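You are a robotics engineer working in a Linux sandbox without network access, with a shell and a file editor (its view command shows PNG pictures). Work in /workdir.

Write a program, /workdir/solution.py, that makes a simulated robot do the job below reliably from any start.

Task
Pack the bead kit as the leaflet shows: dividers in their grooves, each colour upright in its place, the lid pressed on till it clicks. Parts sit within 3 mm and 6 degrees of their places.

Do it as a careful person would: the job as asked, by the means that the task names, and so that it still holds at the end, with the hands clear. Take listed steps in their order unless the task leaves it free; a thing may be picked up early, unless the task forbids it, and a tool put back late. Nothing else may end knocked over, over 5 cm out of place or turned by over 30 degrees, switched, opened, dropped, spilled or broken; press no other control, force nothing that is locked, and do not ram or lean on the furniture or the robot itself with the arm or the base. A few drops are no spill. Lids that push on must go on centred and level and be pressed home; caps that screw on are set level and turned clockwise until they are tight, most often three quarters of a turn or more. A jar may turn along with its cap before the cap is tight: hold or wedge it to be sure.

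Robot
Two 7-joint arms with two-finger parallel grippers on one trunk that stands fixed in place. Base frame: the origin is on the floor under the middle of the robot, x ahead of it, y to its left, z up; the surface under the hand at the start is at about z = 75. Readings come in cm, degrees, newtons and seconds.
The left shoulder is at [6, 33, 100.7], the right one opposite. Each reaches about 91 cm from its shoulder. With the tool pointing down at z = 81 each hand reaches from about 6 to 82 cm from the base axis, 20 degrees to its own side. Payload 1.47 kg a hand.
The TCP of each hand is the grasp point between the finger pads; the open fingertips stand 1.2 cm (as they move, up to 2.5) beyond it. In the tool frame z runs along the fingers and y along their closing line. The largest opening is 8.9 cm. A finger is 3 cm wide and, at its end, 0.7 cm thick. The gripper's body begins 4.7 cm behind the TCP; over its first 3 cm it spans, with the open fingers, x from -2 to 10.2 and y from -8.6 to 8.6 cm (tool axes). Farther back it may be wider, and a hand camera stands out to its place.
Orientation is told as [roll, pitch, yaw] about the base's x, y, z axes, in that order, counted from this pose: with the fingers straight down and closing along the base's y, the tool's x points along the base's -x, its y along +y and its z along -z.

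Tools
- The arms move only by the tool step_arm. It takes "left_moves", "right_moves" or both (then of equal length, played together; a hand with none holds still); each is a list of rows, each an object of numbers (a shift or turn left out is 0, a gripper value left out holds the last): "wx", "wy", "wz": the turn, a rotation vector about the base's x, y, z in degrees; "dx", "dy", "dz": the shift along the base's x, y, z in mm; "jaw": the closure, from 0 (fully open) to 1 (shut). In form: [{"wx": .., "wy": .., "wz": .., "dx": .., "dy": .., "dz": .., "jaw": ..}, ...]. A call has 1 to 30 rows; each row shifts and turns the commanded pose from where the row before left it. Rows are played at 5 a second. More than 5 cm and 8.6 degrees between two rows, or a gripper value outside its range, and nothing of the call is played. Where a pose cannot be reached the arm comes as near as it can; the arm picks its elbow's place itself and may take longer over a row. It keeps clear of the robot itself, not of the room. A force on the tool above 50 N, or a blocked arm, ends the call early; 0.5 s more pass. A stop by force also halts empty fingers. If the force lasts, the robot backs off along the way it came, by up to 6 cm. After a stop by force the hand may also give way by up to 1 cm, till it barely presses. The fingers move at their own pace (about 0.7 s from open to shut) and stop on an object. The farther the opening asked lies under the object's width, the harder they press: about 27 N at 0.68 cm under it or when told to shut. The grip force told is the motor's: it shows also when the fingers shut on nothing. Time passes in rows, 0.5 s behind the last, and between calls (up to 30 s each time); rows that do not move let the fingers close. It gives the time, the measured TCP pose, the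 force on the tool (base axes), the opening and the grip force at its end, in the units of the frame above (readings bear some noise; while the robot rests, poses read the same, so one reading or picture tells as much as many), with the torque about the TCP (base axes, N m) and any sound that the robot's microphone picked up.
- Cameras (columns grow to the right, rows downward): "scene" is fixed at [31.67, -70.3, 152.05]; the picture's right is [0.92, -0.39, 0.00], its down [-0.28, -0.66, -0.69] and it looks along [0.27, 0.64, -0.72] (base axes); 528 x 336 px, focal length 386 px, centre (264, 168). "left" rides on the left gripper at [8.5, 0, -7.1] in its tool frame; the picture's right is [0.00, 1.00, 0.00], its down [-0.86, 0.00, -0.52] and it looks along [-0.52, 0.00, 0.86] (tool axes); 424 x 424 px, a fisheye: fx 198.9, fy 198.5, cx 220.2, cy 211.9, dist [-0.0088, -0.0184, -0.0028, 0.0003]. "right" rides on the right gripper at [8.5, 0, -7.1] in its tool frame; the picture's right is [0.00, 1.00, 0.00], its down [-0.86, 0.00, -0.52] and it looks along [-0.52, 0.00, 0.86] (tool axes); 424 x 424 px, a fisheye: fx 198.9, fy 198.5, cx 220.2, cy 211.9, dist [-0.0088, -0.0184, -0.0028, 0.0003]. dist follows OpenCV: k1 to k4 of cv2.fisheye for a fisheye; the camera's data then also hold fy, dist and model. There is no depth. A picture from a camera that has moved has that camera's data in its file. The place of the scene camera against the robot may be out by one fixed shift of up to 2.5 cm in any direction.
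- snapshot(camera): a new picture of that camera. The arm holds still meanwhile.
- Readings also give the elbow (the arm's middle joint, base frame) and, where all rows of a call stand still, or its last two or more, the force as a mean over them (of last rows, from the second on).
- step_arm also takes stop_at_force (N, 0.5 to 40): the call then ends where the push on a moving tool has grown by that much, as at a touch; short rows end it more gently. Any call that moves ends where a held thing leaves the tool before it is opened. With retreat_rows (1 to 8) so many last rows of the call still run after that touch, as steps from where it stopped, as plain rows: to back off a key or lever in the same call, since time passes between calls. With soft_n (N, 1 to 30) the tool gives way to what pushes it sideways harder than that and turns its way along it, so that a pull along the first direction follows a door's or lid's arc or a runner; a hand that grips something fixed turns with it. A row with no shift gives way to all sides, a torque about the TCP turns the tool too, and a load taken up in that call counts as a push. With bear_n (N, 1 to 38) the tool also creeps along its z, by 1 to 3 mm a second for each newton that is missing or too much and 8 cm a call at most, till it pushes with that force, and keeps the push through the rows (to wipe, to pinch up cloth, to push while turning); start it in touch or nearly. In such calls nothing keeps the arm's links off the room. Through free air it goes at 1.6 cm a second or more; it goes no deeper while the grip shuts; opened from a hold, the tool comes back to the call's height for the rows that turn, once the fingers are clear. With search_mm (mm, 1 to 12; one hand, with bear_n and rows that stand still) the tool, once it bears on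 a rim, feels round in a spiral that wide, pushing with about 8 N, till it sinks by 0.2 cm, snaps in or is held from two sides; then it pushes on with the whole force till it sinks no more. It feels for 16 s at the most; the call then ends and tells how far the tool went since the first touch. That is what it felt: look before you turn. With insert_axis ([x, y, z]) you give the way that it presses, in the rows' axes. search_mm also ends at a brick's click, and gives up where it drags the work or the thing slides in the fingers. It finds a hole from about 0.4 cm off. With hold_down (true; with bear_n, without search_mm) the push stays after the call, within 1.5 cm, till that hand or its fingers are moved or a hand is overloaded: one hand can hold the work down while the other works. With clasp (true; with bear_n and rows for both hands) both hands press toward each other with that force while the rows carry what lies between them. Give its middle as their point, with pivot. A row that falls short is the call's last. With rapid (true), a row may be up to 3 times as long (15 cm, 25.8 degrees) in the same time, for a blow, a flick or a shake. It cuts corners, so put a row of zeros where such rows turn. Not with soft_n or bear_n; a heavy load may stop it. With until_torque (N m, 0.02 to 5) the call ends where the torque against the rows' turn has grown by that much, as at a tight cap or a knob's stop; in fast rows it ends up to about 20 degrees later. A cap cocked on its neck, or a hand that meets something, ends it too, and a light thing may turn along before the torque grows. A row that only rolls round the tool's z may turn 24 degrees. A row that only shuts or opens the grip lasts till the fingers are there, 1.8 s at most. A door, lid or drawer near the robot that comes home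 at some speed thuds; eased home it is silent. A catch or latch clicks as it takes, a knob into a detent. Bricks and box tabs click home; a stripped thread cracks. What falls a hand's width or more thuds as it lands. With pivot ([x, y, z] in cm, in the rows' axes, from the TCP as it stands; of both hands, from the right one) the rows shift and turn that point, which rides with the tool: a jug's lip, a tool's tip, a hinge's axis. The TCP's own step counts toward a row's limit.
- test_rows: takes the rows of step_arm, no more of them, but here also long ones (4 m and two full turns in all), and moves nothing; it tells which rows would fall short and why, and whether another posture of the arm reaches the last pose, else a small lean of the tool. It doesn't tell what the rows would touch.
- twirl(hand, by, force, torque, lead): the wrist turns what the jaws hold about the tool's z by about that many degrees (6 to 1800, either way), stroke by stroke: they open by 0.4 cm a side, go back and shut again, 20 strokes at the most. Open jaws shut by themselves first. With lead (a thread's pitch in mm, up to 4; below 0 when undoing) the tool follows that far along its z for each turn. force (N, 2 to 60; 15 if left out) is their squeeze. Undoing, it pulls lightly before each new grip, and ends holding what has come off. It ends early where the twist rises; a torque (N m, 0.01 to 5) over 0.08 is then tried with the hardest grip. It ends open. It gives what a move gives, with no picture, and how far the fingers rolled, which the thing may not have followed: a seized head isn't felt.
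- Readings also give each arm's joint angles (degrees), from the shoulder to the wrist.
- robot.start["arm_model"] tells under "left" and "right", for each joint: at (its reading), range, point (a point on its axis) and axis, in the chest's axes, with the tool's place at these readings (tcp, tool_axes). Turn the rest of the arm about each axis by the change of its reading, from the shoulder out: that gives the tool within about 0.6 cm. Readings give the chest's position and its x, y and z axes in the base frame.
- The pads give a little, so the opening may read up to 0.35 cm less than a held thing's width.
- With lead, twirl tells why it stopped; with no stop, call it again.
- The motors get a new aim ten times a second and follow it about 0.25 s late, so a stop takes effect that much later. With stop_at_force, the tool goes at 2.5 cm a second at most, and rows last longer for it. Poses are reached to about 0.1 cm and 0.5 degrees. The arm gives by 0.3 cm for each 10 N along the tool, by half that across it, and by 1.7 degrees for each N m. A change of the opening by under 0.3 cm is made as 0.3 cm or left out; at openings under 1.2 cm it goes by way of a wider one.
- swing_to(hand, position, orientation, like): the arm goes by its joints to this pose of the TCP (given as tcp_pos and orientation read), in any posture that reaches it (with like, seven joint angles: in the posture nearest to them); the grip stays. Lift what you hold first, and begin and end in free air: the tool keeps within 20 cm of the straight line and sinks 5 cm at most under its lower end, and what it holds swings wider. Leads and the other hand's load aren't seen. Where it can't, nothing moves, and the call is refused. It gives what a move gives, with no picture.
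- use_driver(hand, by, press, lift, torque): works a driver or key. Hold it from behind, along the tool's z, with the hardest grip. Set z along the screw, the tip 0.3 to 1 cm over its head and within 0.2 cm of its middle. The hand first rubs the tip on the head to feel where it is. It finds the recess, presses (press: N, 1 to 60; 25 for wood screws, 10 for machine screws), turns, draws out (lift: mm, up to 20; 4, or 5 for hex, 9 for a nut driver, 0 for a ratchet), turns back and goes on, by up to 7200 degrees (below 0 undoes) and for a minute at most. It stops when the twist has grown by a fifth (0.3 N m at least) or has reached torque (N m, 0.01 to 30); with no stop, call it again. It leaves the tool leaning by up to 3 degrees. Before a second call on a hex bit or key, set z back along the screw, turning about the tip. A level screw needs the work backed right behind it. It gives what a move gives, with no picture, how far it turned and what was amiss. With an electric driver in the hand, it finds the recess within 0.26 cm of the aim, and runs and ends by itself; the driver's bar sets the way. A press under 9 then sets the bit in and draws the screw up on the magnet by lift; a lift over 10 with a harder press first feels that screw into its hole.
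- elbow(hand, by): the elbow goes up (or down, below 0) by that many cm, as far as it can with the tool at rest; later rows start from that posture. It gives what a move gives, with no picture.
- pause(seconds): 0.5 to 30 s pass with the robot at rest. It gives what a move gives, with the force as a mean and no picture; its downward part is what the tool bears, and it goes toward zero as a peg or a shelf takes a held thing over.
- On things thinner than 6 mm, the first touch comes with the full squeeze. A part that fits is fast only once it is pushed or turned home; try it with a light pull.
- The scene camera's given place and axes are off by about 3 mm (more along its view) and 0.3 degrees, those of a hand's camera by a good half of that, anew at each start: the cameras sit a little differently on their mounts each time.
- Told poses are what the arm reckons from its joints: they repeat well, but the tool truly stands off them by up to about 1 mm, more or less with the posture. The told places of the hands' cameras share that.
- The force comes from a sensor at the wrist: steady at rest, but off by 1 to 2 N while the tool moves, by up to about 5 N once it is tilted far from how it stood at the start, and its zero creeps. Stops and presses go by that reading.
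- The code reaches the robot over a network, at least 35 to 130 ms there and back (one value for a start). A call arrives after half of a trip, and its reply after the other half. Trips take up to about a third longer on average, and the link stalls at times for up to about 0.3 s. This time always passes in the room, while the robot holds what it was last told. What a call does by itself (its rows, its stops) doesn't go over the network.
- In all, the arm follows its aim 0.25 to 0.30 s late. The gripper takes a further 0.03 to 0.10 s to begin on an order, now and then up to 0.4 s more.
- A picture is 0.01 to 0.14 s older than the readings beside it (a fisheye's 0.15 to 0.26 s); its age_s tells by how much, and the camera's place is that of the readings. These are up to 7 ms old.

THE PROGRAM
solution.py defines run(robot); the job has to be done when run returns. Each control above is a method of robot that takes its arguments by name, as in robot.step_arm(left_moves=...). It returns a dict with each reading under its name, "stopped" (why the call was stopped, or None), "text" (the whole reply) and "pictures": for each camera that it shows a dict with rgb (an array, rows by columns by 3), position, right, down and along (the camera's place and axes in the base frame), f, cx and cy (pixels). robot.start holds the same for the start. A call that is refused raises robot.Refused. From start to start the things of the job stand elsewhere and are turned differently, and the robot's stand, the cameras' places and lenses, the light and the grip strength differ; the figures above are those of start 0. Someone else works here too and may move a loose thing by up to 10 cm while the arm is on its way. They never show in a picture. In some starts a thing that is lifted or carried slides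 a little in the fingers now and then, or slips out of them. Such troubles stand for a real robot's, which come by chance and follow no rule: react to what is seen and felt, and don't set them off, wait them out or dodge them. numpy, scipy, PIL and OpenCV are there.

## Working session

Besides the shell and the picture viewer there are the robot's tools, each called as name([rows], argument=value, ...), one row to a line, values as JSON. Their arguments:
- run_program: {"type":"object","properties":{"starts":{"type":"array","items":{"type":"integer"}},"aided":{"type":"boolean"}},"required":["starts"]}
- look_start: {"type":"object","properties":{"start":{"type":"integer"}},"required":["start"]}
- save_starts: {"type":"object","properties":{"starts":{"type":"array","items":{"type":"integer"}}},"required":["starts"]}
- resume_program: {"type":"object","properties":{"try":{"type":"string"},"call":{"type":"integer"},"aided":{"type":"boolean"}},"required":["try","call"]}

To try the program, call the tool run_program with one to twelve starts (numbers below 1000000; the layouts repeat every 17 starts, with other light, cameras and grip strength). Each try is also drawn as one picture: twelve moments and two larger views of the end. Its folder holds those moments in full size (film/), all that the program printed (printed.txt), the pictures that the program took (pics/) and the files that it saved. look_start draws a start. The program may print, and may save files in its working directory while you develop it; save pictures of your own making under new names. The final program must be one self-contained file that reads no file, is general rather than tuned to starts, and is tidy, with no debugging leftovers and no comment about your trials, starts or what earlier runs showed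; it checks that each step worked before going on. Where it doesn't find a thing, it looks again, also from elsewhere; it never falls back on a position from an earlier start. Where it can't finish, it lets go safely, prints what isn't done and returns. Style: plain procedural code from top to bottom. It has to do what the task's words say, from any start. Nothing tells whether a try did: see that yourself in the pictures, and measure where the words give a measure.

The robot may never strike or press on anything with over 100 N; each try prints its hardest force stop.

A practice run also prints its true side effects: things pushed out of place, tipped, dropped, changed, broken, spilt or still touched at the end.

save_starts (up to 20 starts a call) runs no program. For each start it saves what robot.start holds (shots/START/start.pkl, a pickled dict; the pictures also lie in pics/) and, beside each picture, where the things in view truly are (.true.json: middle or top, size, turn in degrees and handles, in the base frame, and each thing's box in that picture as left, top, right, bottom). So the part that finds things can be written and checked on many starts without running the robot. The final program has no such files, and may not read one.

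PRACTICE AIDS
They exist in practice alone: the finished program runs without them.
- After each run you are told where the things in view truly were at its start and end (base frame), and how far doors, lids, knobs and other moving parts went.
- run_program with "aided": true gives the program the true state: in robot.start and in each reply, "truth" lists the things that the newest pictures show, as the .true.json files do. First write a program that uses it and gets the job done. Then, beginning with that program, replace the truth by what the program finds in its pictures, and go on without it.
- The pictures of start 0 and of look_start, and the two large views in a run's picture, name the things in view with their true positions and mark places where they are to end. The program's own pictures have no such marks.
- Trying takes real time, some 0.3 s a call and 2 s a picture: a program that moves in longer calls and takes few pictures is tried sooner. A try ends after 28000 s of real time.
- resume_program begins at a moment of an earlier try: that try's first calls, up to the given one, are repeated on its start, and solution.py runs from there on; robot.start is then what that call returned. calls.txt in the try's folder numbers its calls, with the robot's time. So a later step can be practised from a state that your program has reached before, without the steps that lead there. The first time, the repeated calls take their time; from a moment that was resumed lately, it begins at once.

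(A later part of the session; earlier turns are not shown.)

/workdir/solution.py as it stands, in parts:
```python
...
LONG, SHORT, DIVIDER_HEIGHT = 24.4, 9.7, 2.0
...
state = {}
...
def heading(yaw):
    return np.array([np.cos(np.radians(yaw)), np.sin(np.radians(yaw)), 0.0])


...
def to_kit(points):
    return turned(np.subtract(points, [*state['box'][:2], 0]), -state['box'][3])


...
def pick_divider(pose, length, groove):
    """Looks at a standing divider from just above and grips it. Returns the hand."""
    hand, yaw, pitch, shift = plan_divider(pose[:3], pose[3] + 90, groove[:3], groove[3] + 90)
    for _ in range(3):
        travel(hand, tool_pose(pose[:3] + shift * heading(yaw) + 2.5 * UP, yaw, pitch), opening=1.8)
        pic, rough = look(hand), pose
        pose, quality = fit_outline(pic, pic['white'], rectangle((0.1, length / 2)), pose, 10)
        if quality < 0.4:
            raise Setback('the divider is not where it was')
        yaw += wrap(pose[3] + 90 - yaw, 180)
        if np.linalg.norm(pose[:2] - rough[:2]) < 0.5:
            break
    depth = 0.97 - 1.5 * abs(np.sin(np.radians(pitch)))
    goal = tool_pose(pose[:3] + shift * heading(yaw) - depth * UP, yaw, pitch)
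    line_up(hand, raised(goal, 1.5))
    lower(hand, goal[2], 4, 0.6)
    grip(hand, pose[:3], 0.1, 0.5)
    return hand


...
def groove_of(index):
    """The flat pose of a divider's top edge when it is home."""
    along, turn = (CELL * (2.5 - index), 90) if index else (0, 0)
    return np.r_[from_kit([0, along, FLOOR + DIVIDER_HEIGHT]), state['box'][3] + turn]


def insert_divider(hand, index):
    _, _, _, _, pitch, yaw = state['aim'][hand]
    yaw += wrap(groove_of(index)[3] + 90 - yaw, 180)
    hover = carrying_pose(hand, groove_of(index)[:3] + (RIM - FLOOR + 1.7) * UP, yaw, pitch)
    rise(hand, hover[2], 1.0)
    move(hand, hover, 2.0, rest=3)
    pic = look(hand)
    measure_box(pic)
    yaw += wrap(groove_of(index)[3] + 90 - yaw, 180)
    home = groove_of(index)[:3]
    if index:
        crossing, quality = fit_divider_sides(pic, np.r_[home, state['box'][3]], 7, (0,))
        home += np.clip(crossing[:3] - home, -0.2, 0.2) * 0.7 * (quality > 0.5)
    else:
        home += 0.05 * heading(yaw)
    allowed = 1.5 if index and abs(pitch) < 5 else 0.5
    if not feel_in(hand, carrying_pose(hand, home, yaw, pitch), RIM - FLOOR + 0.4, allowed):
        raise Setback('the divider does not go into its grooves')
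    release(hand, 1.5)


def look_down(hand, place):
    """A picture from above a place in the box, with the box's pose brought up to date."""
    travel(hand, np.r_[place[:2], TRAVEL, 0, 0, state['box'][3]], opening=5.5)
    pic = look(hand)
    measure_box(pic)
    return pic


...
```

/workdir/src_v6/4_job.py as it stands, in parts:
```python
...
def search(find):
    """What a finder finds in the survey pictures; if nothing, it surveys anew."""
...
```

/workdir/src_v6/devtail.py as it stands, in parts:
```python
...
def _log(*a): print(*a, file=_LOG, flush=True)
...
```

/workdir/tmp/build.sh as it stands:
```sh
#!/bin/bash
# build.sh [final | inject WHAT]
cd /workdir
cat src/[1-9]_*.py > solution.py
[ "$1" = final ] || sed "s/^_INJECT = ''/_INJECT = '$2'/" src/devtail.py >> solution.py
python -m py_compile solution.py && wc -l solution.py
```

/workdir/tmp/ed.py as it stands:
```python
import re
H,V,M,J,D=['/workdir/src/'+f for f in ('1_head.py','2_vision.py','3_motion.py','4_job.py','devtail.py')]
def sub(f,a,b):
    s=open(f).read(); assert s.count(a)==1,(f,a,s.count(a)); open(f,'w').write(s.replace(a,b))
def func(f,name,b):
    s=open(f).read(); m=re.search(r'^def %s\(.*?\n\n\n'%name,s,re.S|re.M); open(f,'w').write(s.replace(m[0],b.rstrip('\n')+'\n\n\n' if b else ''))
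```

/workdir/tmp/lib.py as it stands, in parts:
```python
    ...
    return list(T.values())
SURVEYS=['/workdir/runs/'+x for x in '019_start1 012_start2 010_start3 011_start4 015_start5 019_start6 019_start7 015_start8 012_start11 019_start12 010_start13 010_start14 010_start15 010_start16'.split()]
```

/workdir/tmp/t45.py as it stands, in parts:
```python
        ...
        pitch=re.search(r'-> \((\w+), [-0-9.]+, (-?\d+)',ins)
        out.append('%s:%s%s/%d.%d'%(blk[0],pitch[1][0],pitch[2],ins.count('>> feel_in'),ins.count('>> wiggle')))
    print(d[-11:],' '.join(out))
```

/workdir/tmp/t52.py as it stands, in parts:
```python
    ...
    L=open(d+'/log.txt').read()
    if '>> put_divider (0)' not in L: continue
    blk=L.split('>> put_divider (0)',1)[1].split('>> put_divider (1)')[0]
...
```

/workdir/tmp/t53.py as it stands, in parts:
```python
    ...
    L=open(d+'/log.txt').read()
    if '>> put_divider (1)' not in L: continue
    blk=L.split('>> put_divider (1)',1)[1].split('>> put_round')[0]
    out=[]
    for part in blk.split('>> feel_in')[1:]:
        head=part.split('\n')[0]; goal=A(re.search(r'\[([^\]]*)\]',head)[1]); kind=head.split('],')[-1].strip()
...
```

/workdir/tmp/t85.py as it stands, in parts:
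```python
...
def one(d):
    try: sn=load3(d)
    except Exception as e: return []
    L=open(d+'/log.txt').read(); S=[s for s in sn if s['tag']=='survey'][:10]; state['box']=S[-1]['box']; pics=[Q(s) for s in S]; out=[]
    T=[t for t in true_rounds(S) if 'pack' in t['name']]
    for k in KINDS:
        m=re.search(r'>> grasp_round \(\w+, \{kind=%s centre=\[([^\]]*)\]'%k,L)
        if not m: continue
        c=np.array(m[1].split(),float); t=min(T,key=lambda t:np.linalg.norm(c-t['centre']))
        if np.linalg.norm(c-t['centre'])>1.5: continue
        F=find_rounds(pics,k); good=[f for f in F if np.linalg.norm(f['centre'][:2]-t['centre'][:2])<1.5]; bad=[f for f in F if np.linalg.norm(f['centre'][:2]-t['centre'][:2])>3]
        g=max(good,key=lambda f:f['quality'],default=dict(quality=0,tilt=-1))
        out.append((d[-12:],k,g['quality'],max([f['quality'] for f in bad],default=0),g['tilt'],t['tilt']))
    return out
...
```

View /workdir/tmp/a.png

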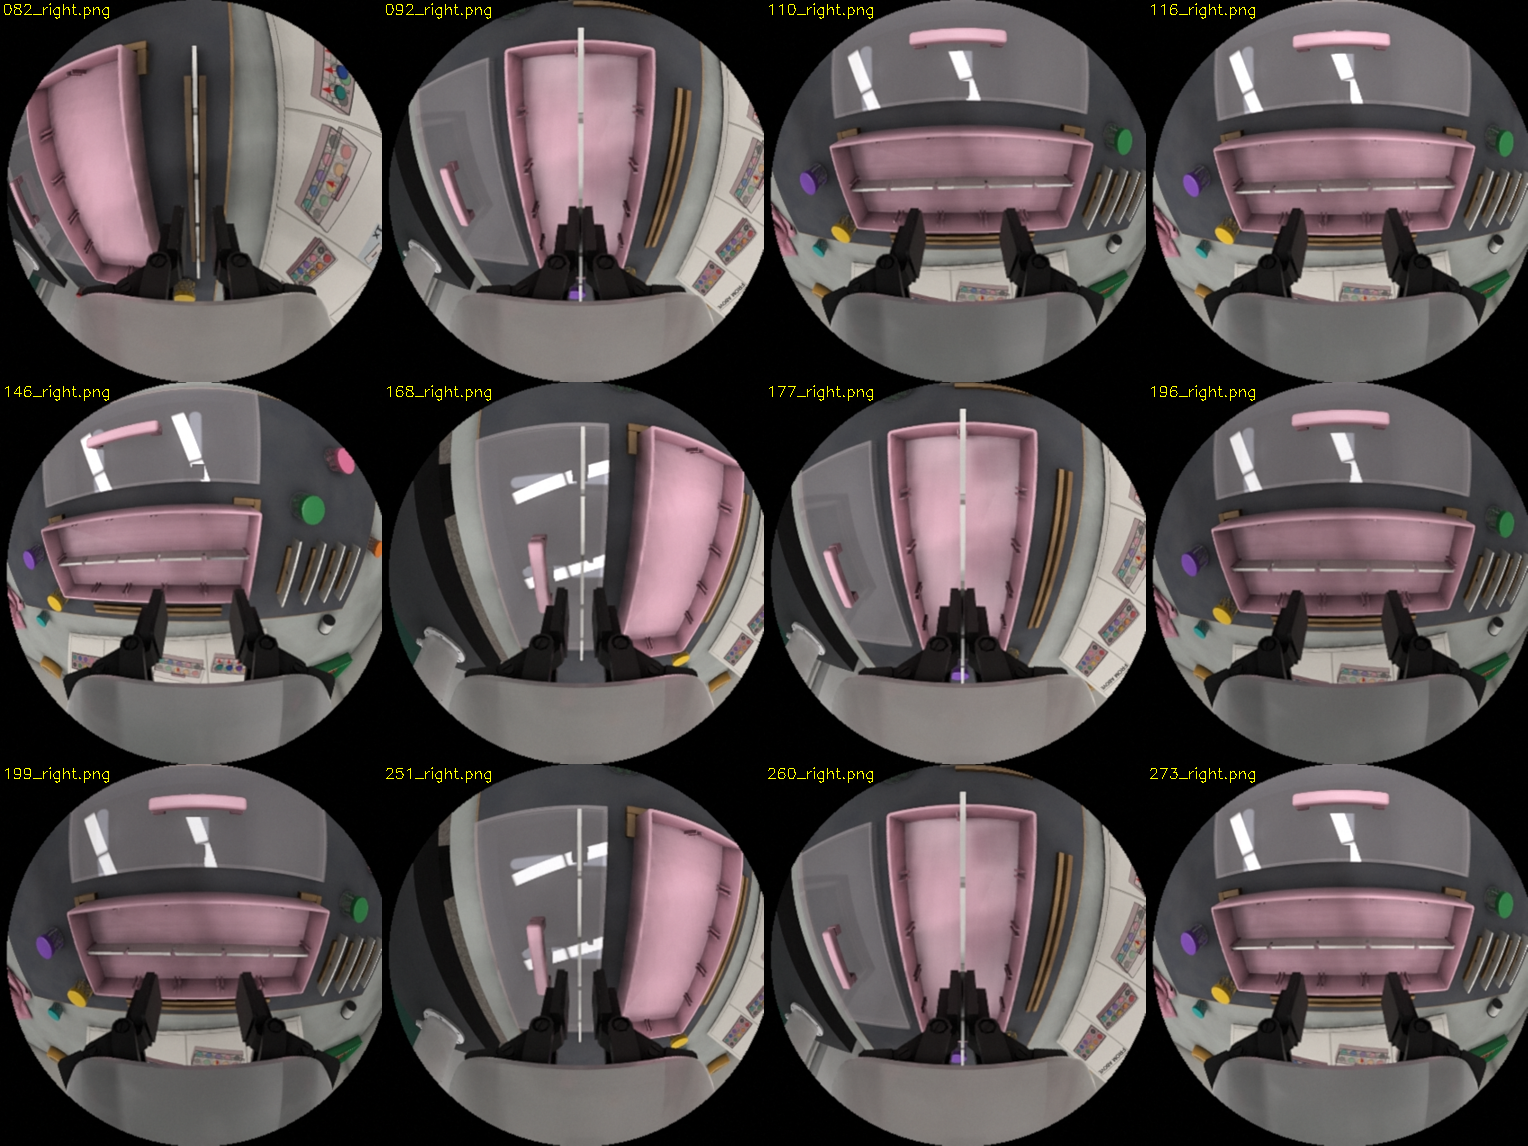

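```bash
cd /workdir && cat > tmp/t86.py <<'EOF'
# long divider insertion: box estimate before/after, wiggles, forces
from lib import *
import re,os
for d in [d for pat in sys.argv[1:] for d in sorted(glob.glob('/workdir/runs/'+pat))]:
    if not os.path.exists(d+'/log.txt'): continue
    L=open(d+'/log.txt').read(); X,Y=[float(v) for v in re.search(r'TRUTH long divider \[([-\d.]+), ([-\d.]+)',L).groups()]
    seg=L[L.index('>> put_divider (0)'):L.index('>> put_divider (1)')]
    boxes=lambda s:[np.array(m.split(),float) for m in re.findall(r'= fit_outline  -> \(\[([^\]]*79\.8[^\]]*)\]',s)]
    B=boxes(seg); f=seg[seg.index('>> feel_in'):seg.index('>> divider_is_home')] if '>> divider_is_home' in seg[seg.index('>> feel_in'):] else ''
    rows=re.findall(r'\d+ ([lr]) \[([^\]]*)\] \[([^\]]*)\] F \[([^\]]*)\]',f)
    rest=L[L.index('>> put_divider (1)'):L.index('>> put_round')]; B2=boxes(rest)
    if len(B)<2 or len(rows)<4: continue
    p=np.array(rows[2][1].split(','),float); o=np.array(rows[2][2].split(','),float); q=np.array(rows[3][1].split(','),float); oq=np.array(rows[3][2].split(','),float); F=np.array(rows[3][3].split(','),float)
    print(d[-12:],rows[0][0],'X %.1f Y %3.0f'%(X,Y),'box x %.2f -> %.2f -> %.2f yaw %.2f -> %.2f'%(B[0][0]-X+9.5,B[1][0]-X+9.5,B2[-1][0]-X+9.5,B[0][3],B[1][3]),'| tcp x %.2f %.2f yaw %.1f %.1f roll %.1f'%(p[0]-X+9.5,q[0]-X+9.5,o[2],oq[2],oq[0]),'wig',f.count('>> wiggle'))
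EOF
cd tmp && python t86.py '04[4-7]_*' '039_*'
```

```text
/044_start74 l X 58.5 Y  10 box x 0.08 -> 0.01 -> -0.05 yaw -0.09 -> -0.14 | tcp x 0.16 0.12 yaw 90.0 90.0 roll 0.1 wig 0
/044_start75 r X 63.5 Y   0 box x -0.09 -> -0.02 -> -0.11 yaw 0.02 -> -0.05 | tcp x -0.06 -0.03 yaw -90.1 -90.2 roll 0.1 wig 0
/044_start76 l X 68.5 Y   5 box x 0.12 -> 0.02 -> 0.06 yaw 0.11 -> 0.03 | tcp x 0.11 0.09 yaw 89.8 89.9 roll -0.1 wig 0
/044_start77 r X 58.5 Y   0 box x 0.13 -> -0.01 -> 0.13 yaw -0.28 -> -0.22 | tcp x 0.11 0.11 yaw -90.3 -90.2 roll 0.5 wig 2
/044_start78 r X 63.5 Y -10 box x 0.20 -> 0.17 -> 0.08 yaw 0.06 -> 0.14 | tcp x 0.11 0.13 yaw -89.9 -89.9 roll 0.4 wig 0
/044_start79 l X 73.5 Y  10 box x -0.06 -> -0.02 -> -0.10 yaw -0.13 -> -0.08 | tcp x -0.03 0.01 yaw 89.8 89.8 roll -0.2 wig 0
/044_start80 r X 73.5 Y -10 box x 0.23 -> 0.12 -> -0.04 yaw -0.02 -> -0.02 | tcp x 0.21 0.23 yaw -90.0 -90.0 roll 0.1 wig 1
/044_start81 r X 63.5 Y   0 box x 0.13 -> -0.04 -> 0.00 yaw 0.08 -> 0.04 | tcp x 0.13 0.20 yaw -90.4 -90.3 roll 0.2 wig 5
/045_start82 r X 63.5 Y  -5 box x 0.10 -> 0.03 -> 0.08 yaw 0.06 -> -0.06 | tcp x 0.16 0.17 yaw -90.1 -90.1 roll 0.0 wig 1
/045_start83 r X 68.5 Y   0 box x -0.08 -> 0.00 -> -0.11 yaw -0.09 -> -0.35 | tcp x -0.09 -0.08 yaw -90.5 -90.6 roll -0.2 wig 1
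/045_start84 l X 63.5 Y   0 box x -0.01 -> -0.03 -> -0.07 yaw -0.04 -> -0.14 | tcp x 0.01 0.05 yaw 89.7 89.7 roll 0.2 wig 0Traceback (most recent call last):
  File "/workdir/tmp/t86.py", line 11, in <module>
    rest=L[L.index('>> put_divider (1)'):L.index('>> put_round')]; B2=boxes(rest)
                                         ~~~~~~~^^^^^^^^^^^^^^^^
ValueError: substring not found
```

```bash
cd /workdir/tmp && sed -i "s/L.index('>> put_round')\]/L.find('>> put_round')]/" t86.py && python t86.py '04[67]_*' '039_*'; cd ..; grep -n -A48 ">> put_divider (0)" runs/044_start81/log.txt | cut -c1-150
```

```text
/046_start85 r X 73.5 Y -10 box x 0.16 -> 0.05 -> -0.01 yaw -0.09 -> -0.03 | tcp x 0.20 0.22 yaw -90.3 -90.3 roll 0.1 wig 1
/046_start86 r X 63.5 Y -10 box x -0.01 -> 0.00 -> -0.06 yaw -0.11 -> -0.04 | tcp x -0.01 0.03 yaw -89.9 -89.9 roll 0.0 wig 0
/046_start87 l X 63.5 Y   5 box x 0.04 -> -0.05 -> -0.13 yaw 0.03 -> 0.15 | tcp x 0.12 0.17 yaw 90.2 90.2 roll -0.1 wig 1
/046_start88 r X 68.5 Y  -5 box x 0.00 -> -0.03 -> -0.07 yaw 0.05 -> -0.05 | tcp x -0.01 -0.03 yaw -90.3 -90.3 roll -0.1 wig 0
/046_start89 r X 58.5 Y -10 box x -0.03 -> -0.04 -> -0.02 yaw -0.41 -> -0.64 | tcp x 0.01 -0.02 yaw -90.7 -90.6 roll 0.3 wig 1
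/046_start90 l X 68.5 Y  10 box x 0.06 -> -0.05 -> -0.08 yaw 0.17 -> 0.06 | tcp x -0.02 0.07 yaw 90.2 90.2 roll 0.2 wig 0
/046_start91 l X 58.5 Y  10 box x 0.09 -> 0.01 -> 0.08 yaw -0.17 -> -0.47 | tcp x 0.08 0.06 yaw 89.4 89.5 roll -0.3 wig 0
/046_start92 l X 63.5 Y   0 box x -0.02 -> -0.08 -> -0.12 yaw 0.35 -> 0.31 | tcp x -0.06 -0.10 yaw 89.9 89.9 roll 0.0 wig 0
/046_start93 l X 68.5 Y   5 box x -0.09 -> -0.06 -> -0.18 yaw -0.04 -> 0.29 | tcp x -0.09 -0.06 yaw 90.4 90.4 roll 0.0 wig 0
/046_start94 l X 58.5 Y   0 box x -0.02 -> -0.01 -> -0.02 yaw -0.01 -> 0.07 | tcp x -0.01 0.01 yaw 90.4 90.4 roll 0.0 wig 0
/046_start95 r X 63.5 Y -10 box x 0.02 -> 0.02 -> 0.09 yaw -0.30 -> -0.47 | tcp x 0.05 0.09 yaw -90.3 -90.3 roll -0.2 wig 0
/046_start96 l X 73.5 Y  10 box x -0.08 -> -0.14 -> -0.15 yaw 0.16 -> 0.13 | tcp x -0.13 -0.09 yaw 90.0 90.0 roll -0.3 wig 0
047_start100 l X 68.5 Y   0 box x 0.03 -> -0.09 -> -0.05 yaw 0.15 -> 0.18 | tcp x 0.06 0.03 yaw 90.5 90.5 roll 0.0 wig 3
047_start101 l X 63.5 Y   0 box x -0.06 -> -0.11 -> -0.15 yaw 0.04 -> 0.01 | tcp x -0.07 -0.06 yaw 90.1 90.1 roll 0.3 wig 0
047_start102 r X 73.5 Y -10 box x 0.19 -> 0.04 -> 0.14 yaw -0.07 -> -0.08 | tcp x 0.23 0.24 yaw -90.0 -90.0 roll 0.4 wig 2
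047_start104 l X 63.5 Y   5 box x 0.13 -> 0.06 -> -0.03 yaw -0.01 -> 0.15 | tcp x 0.09 0.18 yaw 90.3 90.2 roll -0.2 wig 1
047_start105 r X 68.5 Y  -5 box x 0.05 -> -0.05 -> 0.03 yaw -0.00 -> 0.09 | tcp x 0.13 0.12 yaw -89.9 -89.9 roll -0.2 wig 0
047_start113 l X 73.5 Y  10 box x -0.01 -> -0.03 -> -0.03 yaw 0.11 -> 0.05 | tcp x -0.01 -0.01 yaw 90.1 90.1 roll 0.0 wig 0
/047_start97 r X 73.5 Y -10 box x -0.18 -> -0.16 -> -0.10 yaw -0.14 -> -0.07 | tcp x -0.09 -0.09 yaw -90.0 -90.0 roll -0.1 wig 0
/047_start98 l X 63.5 Y   0 box x -0.02 -> -0.05 -> 0.02 yaw 0.12 -> -0.02 | tcp x -0.06 0.01 yaw 89.9 89.9 roll -0.1 wig 0
/047_start99 r X 63.5 Y  -5 box x -0.08 -> -0.13 -> -0.14 yaw 0.05 -> -0.25 | tcp x -0.11 -0.09 yaw -90.4 -90.4 roll 0.1 wig 1
/039_start25 l X 68.5 Y   5 box x 0.00 -> -0.02 -> -0.10 yaw 0.01 -> 0.08 | tcp x 0.04 0.02 yaw 90.1 90.1 roll -0.1 wig 0
/039_start38 r X 58.5 Y -10 box x -0.05 -> 0.01 -> -0.25 yaw -0.35 -> -0.54 | tcp x -0.03 0.00 yaw -90.3 -90.2 roll 0.0 wig 0
/039_start58 r X 63.5 Y   0 box x 0.03 -> -0.01 -> -0.04 yaw -0.12 -> -0.25 | tcp x -0.02 0.07 yaw -90.2 -90.2 roll -0.2 wig 0
/039_start62 l X 73.5 Y  10 box x -0.14 -> -0.13 -> -0.22 yaw 0.06 -> 0.52 | tcp x -0.15 -0.14 yaw 90.4 90.4 roll -0.5 wig 0
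/039_start68 r X 73.5 Y -10 box x 0.20 -> 0.09 -> 0.04 yaw -0.04 -> -0.08 | tcp x 0.19 0.17 yaw -89.7 -89.7 roll -0.1 wig 3
/039_start73 l X 68.5 Y  10 box x -0.04 -> -0.01 -> -0.02 yaw -0.04 -> -0.09 | tcp x -0.06 0.00 yaw 90.0 90.0 roll -0.1 wig 0
96:>> put_divider (0)
97-  = find_dividers  -> ([63.3  -0.12 78.2   0.05]) 
98->> pick_divider ([63.3  -0.12 78.2   0.05], 24.40, [53.85  0.02 78.6   0.05])
99-  = plan_divider ([63.3  -0.12 78.2 ], 90.05, [53.85  0.02 78.6 ]) -> (right, -89.95, 0, 0.00) 
100-   90 r [63.36, -0.12, 84.99] [0.0, -0.1, -89.7] F [0.0, 0.4, 0.0] op 1.8 ey -23.81 j3 18.6 j7 -52.9   
101-   92 r [63.4, -0.08, 83.12] [0.1, -0.1, -89.8] F [-0.1, 0.3, 0.1] op 1.8 ey -23.7 j3 18.2 j7 -52.6   
102-  snap 21 right
103-  = fit_outline  -> ([63.58 -0.09 78.2   0.07], 1.00) 
104-   93 r [63.55, -0.06, 81.98] [0.1, -0.1, -89.8] F [0.0, 0.3, 0.0] op 1.8 ey -23.59 j3 18.0 j7 -52.5   
105-   94 r [63.61, -0.13, 81.52] [-0.3, 0.3, -90.3] F [-0.1, 0.1, 0.2] op 1.8 ey -23.7 j3 18.1 j7 -52.4   
106-   95 r [63.53, -0.09, 81.18] [0.1, 0.0, -89.8] F [-0.4, 0.2, 0.1] op 1.8 ey -23.6 j3 17.9 j7 -52.4   
107-   97 r [63.57, -0.06, 79.67] [0.1, 0.0, -89.8] F [0.0, 0.4, 0.2] op 1.8 ey -23.4 j3 17.6 j7 -52.2   
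108-   98 r [63.52, -0.06, 79.67] [0.0, 0.0, -89.8] F [-2.4, 1.3, 1.2] op 0.23 ey -23.51 j3 17.7 j7 -52.4   
109-   100 r [63.6, -0.16, 85.03] [0.2, 0.0, -89.8] F [-0.3, 0.6, 0.1] op 0.23 ey -23.8 j3 18.4 j7 -53.0   
110-   102 r [53.84, 0.02, 84.98] [0.1, 0.0, -89.8] F [0.0, 0.2, 0.0] op 0.23 ey -25.83 j3 21.3 j7 -47.2   
111-  snap 22 right
112-     TRUTH long divider [53.9, 0.1, 82.5] -90.0 0
113-  = fit_outline  -> ([54.13 -0.02 79.8   0.08], 1.00) 
114->> feel_in (right, [ 54.13  -0.05  80.11   0.     0.   -89.92], 3.60, 0.50)
115-   103 r [54.11, 0.01, 84.47] [0.1, 0.0, -89.8] F [-0.2, 0.4, 0.2] op 0.23 ey -25.7 j3 21.0 j7 -47.2   
116-   104 r [54.16, -0.04, 84.08] [0.1, 0.0, -89.8] F [0.0, 0.3, -0.2] op 0.23 ey -25.7 j3 20.9 j7 -47.2   
117-   105 r [54.13, -0.09, 83.69] [0.1, -0.1, -90.4] F [-0.1, 0.3, 0.0] op 0.23 ey -25.59 j3 20.7 j7 -46.6   
118-   107 r [54.2, -0.03, 82.09] [0.2, 0.3, -90.3] F [0.0, 0.3, 0.2] op 0.23 ey -25.41 j3 20.4 j7 -46.4  TOUCH 
119->> wiggle (right, [ 54.13  -0.05  80.11   0.     0.   -89.92], 0.12)
120-   114 r [54.1, -0.07, 82.03] [-0.2, 0.4, -90.3] F [-0.3, -0.3, 2.5] op 0.23 ey -25.5 j3 20.6 j7 -46.6   
121-   115 r [54.13, -0.12, 81.49] [0.0, 0.0, -90.3] F [-0.1, 0.2, 0.4] op 0.23 ey -25.3 j3 20.2 j7 -46.2  TOUCH 
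122->> wiggle (right, [ 54.13  -0.05  80.11   0.     0.   -89.92], 0.20)
123-   121 r [54.09, -0.01, 81.32] [-0.2, 0.3, -90.2] F [-0.4, -0.3, 1.9] op 0.23 ey -25.3 j3 20.4 j7 -46.4   
124-   122 r [54.08, 0.0, 81.35] [-0.2, 0.1, -90.1] F [-0.7, 0.2, 0.6] op 0.23 ey -25.3 j3 20.3 j7 -46.3  TOUCH 
125->> wiggle (right, [ 54.13  -0.05  80.11   0.     0.   -89.92], 0.20)
126-   128 r [54.14, -0.06, 81.24] [-0.1, 0.2, -90.4] F [-0.8, 0.6, 3.0] op 0.23 ey -25.3 j3 20.3 j7 -46.1   
127-   130 r [54.11, -0.09, 81.17] [-0.4, -0.2, -90.4] F [0.2, 0.6, -0.1] op 0.23 ey -25.18 j3 20.2 j7 -46.1  TOUCH 
128->> wiggle (right, [ 54.13  -0.05  80.11   0.     0.   -89.92], 0.30)
129-   136 r [54.09, -0.02, 80.84] [-0.2, -0.7, -90.0] F [-3.6, -0.6, 3.1] op 0.23 ey -25.11 j3 19.9 j7 -45.9   
130-   137 r [54.08, -0.07, 80.81] [-0.1, -0.4, -89.9] F [-1.9, -0.7, 0.4] op 0.23 ey -25.2 j3 20.0 j7 -46.1  TOUCH 
131-!! SETBACK in put_divider the divider does not go into its grooves
132->> let_go (right)
133-   138 r [54.21, -0.09, 85.03] [-0.2, 0.0, -90.1] F [-0.2, 0.1, 0.1] op 0.23 ey -25.81 j3 21.3 j7 -47.4   
134-   140 r [63.64, -0.07, 84.93] [-0.1, 0.3, -90.1] F [-0.1, 0.1, -0.1] op 0.23 ey -23.79 j3 18.6 j7 -53.0   
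135-   141 r [63.58, -0.04, 82.62] [-0.1, 0.4, -90.1] F [-0.1, 0.3, -0.1] op 0.23 ey -23.8 j3 18.3 j7 -52.7   
136->> feel_in (right, [ 63.52  -0.06  79.71   0.     0.   -89.8 ], 1.50, 0.40, 1.50)
137-   142 r [63.57, -0.07, 81.96] [0.3, 0.1, -89.6] F [-0.1, 0.1, -0.2] op 0.23 ey -23.7 j3 18.1 j7 -52.7   
138-   143 r [63.52, -0.02, 81.55] [-0.1, -0.3, -90.1] F [0.2, 0.3, 0.0] op 0.23 ey -23.5 j3 17.8 j7 -52.1   
139-   144 r [63.42, -0.13, 81.16] [0.2, 0.1, -89.6] F [-0.1, 0.3, 0.0] op 0.23 ey -23.71 j3 18.0 j7 -52.6   
140-   146 r [63.47, -0.08, 80.4] [0.2, 0.1, -89.6] F [-0.3, 0.1, 0.1] op 0.23 ey -23.62 j3 17.9 j7 -52.5  TOUCH 
141->> wiggle (right, [ 63.52  -0.06  79.71   0.     0.   -89.8 ], 0.12)
142-   152 r [63.53, -0.11, 80.3] [-0.1, -0.2, -89.9] F [0.0, 0.2, 2.6] op 0.23 ey -23.48 j3 17.7 j7 -52.3   
143-   153 r [63.5, -0.08, 79.99] [-0.1, -0.4, -89.9] F [-0.4, 0.2, -0.7] op 0.23 ey -23.41 j3 17.5 j7 -52.1  TOUCH 
144-   155 r [63.54, -0.12, 80.0] [-0.1, 0.3, -89.9] F [0.0, 0.2, 0.0] op 0.99 ey -23.61 j3 17.9 j7 -52.6   
--
146:>> put_divider (0)
147->> divider_is_home (0)
148-   160 r [54.15, -0.04, 85.96] [-0.1, 0.4, 0.3] F [-0.1, 0.4, 0.1] op 5.48 ey -28.69 j3 38.4 j7 -130.8   
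149-  snap 23 right
150-  = fit_outline  -> ([53.96  0.01 79.8   0.04], 1.00) 
151-  = fit_outline  -> ([53.48  0.01 78.6  -0.05], 0.06) 
152->> recover_divider (0)
153->> survey (right, 0)
154-   162 r [54.19, -8.13, 91.94] [-0.1, 0.4, 0.2] F [-0.2, 0.3, 0.1] op 5.48 ey -31.91 j3 42.0 j7 -142.1   
155-   163 r [54.12, -7.97, 92.07] [0.3, 0.0, 0.3] F [0.2, 0.3, -0.3] op 5.48 ey -27.31 j3 3.4 j7 -152.3 swing_to  
156-   164 r [54.08, -8.01, 91.98] [0.2, 0.0, 0.3] F [0.2, 0.1, 0.1] op 5.48 ey -27.29 j3 3.5 j7 -152.2 pause  
157-   166 r [49.97, -3.99, 92.96] [-0.4, -0.1, -1.6] F [0.0, 0.3, -0.1] op 0.0 ey -27.01 j3 5.7 j7 -143.6   
158-  snap 24 right
159-   168 r [58.08, -19.96, 92.96] [-0.4, 0.0, -21.2] F [-0.1, 0.5, -0.3] op 0.0 ey -29.7 j3 -2.3 j7 -144.9   
160-  snap 25 right
161-   170 r [44.03, -20.03, 92.91] [-0.1, -0.1, -16.4] F [-0.1, 0.3, 0.1] op 0.0 ey -33.01 j3 0.5 j7 -144.8   
162-  snap 26 right
163-   173 r [49.08, -35.02, 92.92] [-0.2, -0.2, -37.8] F [0.0, -0.1, 0.0] op 0.0 ey -33.6 j3 -10.2 j7 -143.9   
164-  snap 27 right
165-   177 r [60.16, -27.92, 92.9] [-0.2, -0.1, -165.0] F [0.0, 0.2, -0.2] op 0.0 ey -30.6 j3 -10.6 j7 -12.1   
166-  snap 28 right
167->> survey (left, 0)
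168-   180 r [58.19, -34.94, 93.98] [-0.1, 0.0, -59.9] F [0.2, 0.2, -0.1] op 0.0 ey -33.21 j3 -2.1 j7 -122.6   
169-   184 l [50.03, 3.95, 92.99] [0.0, -0.2, 1.6] F [0.3, -0.1, 0.1] op 0.0 ey 26.9 j3 3.9 j7 -144.2   
170-  snap 29 left
171-   186 l [58.04, 20.04, 93.0] [-0.1, -0.2, 20.7] F [0.0, -0.1, -0.1] op 0.0 ey 29.61 j3 -4.1 j7 -146.1   
172-  snap 30 left
173-   188 l [44.02, 20.02, 92.95] [-0.2, -0.1, 16.0] F [0.3, 0.0, 0.1] op 0.0 ey 33.2 j3 -1.1 j7 -145.1   
174-  snap 31 left
175-   191 l [48.99, 35.04, 92.96] [-0.2, 0.0, 37.5] F [0.2, -0.2, -0.3] op 0.0 ey 33.71 j3 -11.8 j7 -144.4   
176-  snap 32 left
177-   195 l [60.04, 27.91, 92.94] [-0.1, -0.2, 164.5] F [0.2, 0.0, -0.2] op 0.0 ey 29.88 j3 -16.1 j7 -13.5   
178-  snap 33 left
179-  = find_lid  -> [40.76  0.05 77.62  0.  ] 
180-  = find_dividers  -> ([63.41  0.02 78.2   0.04]) 
181-  = find_dividers  -> ([63.41  0.02 78.2   0.04]) 
182->> pick_divider ([63.41  0.02 78.2   0.04], 24.40, [53.96  0.01 78.6   0.04])
183-  = plan_divider ([63.41  0.02 78.2 ], 90.04, [53.96  0.01 78.6 ]) -> (left, 90.04, 0, 0.00) 
184-   198 l [63.54, -0.09, 85.02] [-0.2, -0.3, 89.7] F [0.1, -0.3, 0.1] op 1.8 ey 21.29 j3 3.8 j7 -58.6   
185-   200 l [63.52, -0.06, 83.13] [-0.2, -0.3, 89.8] F [0.1, 0.1, -0.1] op 1.8 ey 21.2 j3 3.8 j7 -58.5   
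186-  snap 34 left
187-  = fit_outline  -> ([63.44  0.03 78.2  -0.27], 1.00) 
188-   201 l [63.47, 0.07, 81.98] [0.1, 0.2, 89.8] F [0.1, -0.3, 0.0] op 1.8 ey 20.88 j3 2.1 j7 -59.7   
189-   202 l [63.47, 0.05, 81.57] [0.1, 0.2, 89.8] F [-0.1, -0.1, 0.0] op 1.8 ey 20.9 j3 2.1 j7 -59.7   
190-   204 l [63.41, -0.02, 81.18] [-0.2, -0.2, 89.8] F [0.3, 0.0, -0.1] op 1.8 ey 20.71 j3 1.8 j7 -59.2   
191-   205 l [63.41, -0.05, 79.65] [-0.2, -0.2, 89.8] F [0.2, 0.0, 0.1] op 1.8 ey 20.6 j3 1.9 j7 -59.1   
192-   206 l [63.43, -0.04, 79.66] [-0.3, -0.2, 89.9] F [1.2, 0.0, -0.1] op 0.23 ey 20.6 j3 1.9 j7 -59.0   
193-   208 l [63.39, 0.04, 84.95] [-0.2, -0.3, 89.8] F [0.2, -0.2, -0.4] op 0.23 ey 21.2 j3 2.3 j7 -59.2   
194-   210 l [53.89, -0.11, 84.96] [-0.2, -0.2, 89.8] F [0.1, -0.1, -0.3] op 0.23 ey 23.01 j3 3.8 j7 -53.8   
```

```bash
cd /workdir && cp -r src src_v7 && python - <<'EOF'
import sys; sys.path.insert(0,'tmp')
from ed import *
sub(J,'''groove[:3], groove[3] + 90)
    for _ in range(3):
''','''groove[:3], groove[3] + 90)
    if length == LONG:
        look_down(hand, groove)
    for _ in range(3):
''')
sub(J,'''def insert_divider(hand, index):
    _, _, _, _, pitch, yaw = state['aim'][hand]
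''','''def insert_divider(hand, index):
    """Lowers the held divider into its grooves.

    A short one is aimed at the long one's notch. The long one takes its place across the box from
    the look before it was gripped, since the camera is truest at the yaw of its calibration.
    """
    (_, _, _, _, pitch, yaw), earlier = state['aim'][hand], state['box'][:3]
''')
sub(J,'''        home += 0.05 * heading(yaw)
''','''        home += 0.05 * heading(yaw) + to_kit(earlier)[0] * heading(state['box'][3])
''')
EOF
tmp/build.sh && cat >> solution.py <<'EOF'
_pd = put_divider
def put_divider(index):
    if index: _log('>> put_divider (1)'); look_down(state['busy'], groove_of(0)); raise SystemExit
    _pd(index)
EOF
sed -i 's/B\[0\]\[0\]-X+9.5,B\[1\]\[0\]-X+9.5/B[0][0]-X+9.5,B[-1][0]-X+9.5/' tmp/t86.py; grep -n "def insert_divider" -A26 solution.py | head -30
```

```text
1710 solution.py
1053:def insert_divider(hand, index):
1054-    """Lowers the held divider into its grooves.
1055-
1056-    A short one is aimed at the long one's notch. The long one takes its place across the box from
1057-    the look before it was gripped, since the camera is truest at the yaw of its calibration.
1058-    """
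1059-    (_, _, _, _, pitch, yaw), earlier = state['aim'][hand], state['box'][:3]
1060-    yaw += wrap(groove_of(index)[3] + 90 - yaw, 180)
1061-    hover = carrying_pose(hand, groove_of(index)[:3] + (RIM - FLOOR + 1.7) * UP, yaw, pitch)
1062-    rise(hand, hover[2], 1.0)
1063-    move(hand, hover, 2.0, rest=3)
1064-    pic = look(hand)
1065-    measure_box(pic)
1066-    yaw += wrap(groove_of(index)[3] + 90 - yaw, 180)
1067-    home = groove_of(index)[:3]
1068-    if index:
1069-        crossing, quality = fit_divider_sides(pic, np.r_[home, state['box'][3]], 7, (0,))
1070-        home += np.clip(crossing[:3] - home, -0.2, 0.2) * 0.7 * (quality > 0.5)
1071-    else:
1072-        home += 0.05 * heading(yaw) + to_kit(earlier)[0] * heading(state['box'][3])
1073-    allowed = 1.5 if index and abs(pitch) < 5 else 0.5
1074-    if not feel_in(hand, carrying_pose(hand, home, yaw, pitch), RIM - FLOOR + 0.4, allowed):
1075-        raise Setback('the divider does not go into its grooves')
1076-    release(hand, 1.5)
1077-
1078-
1079-def look_down(hand, place):
--
1692:    def insert_divider(hand, index):
1693-        if ('d', index) not in _DONE and (index or 'long' in _INJECT):
```

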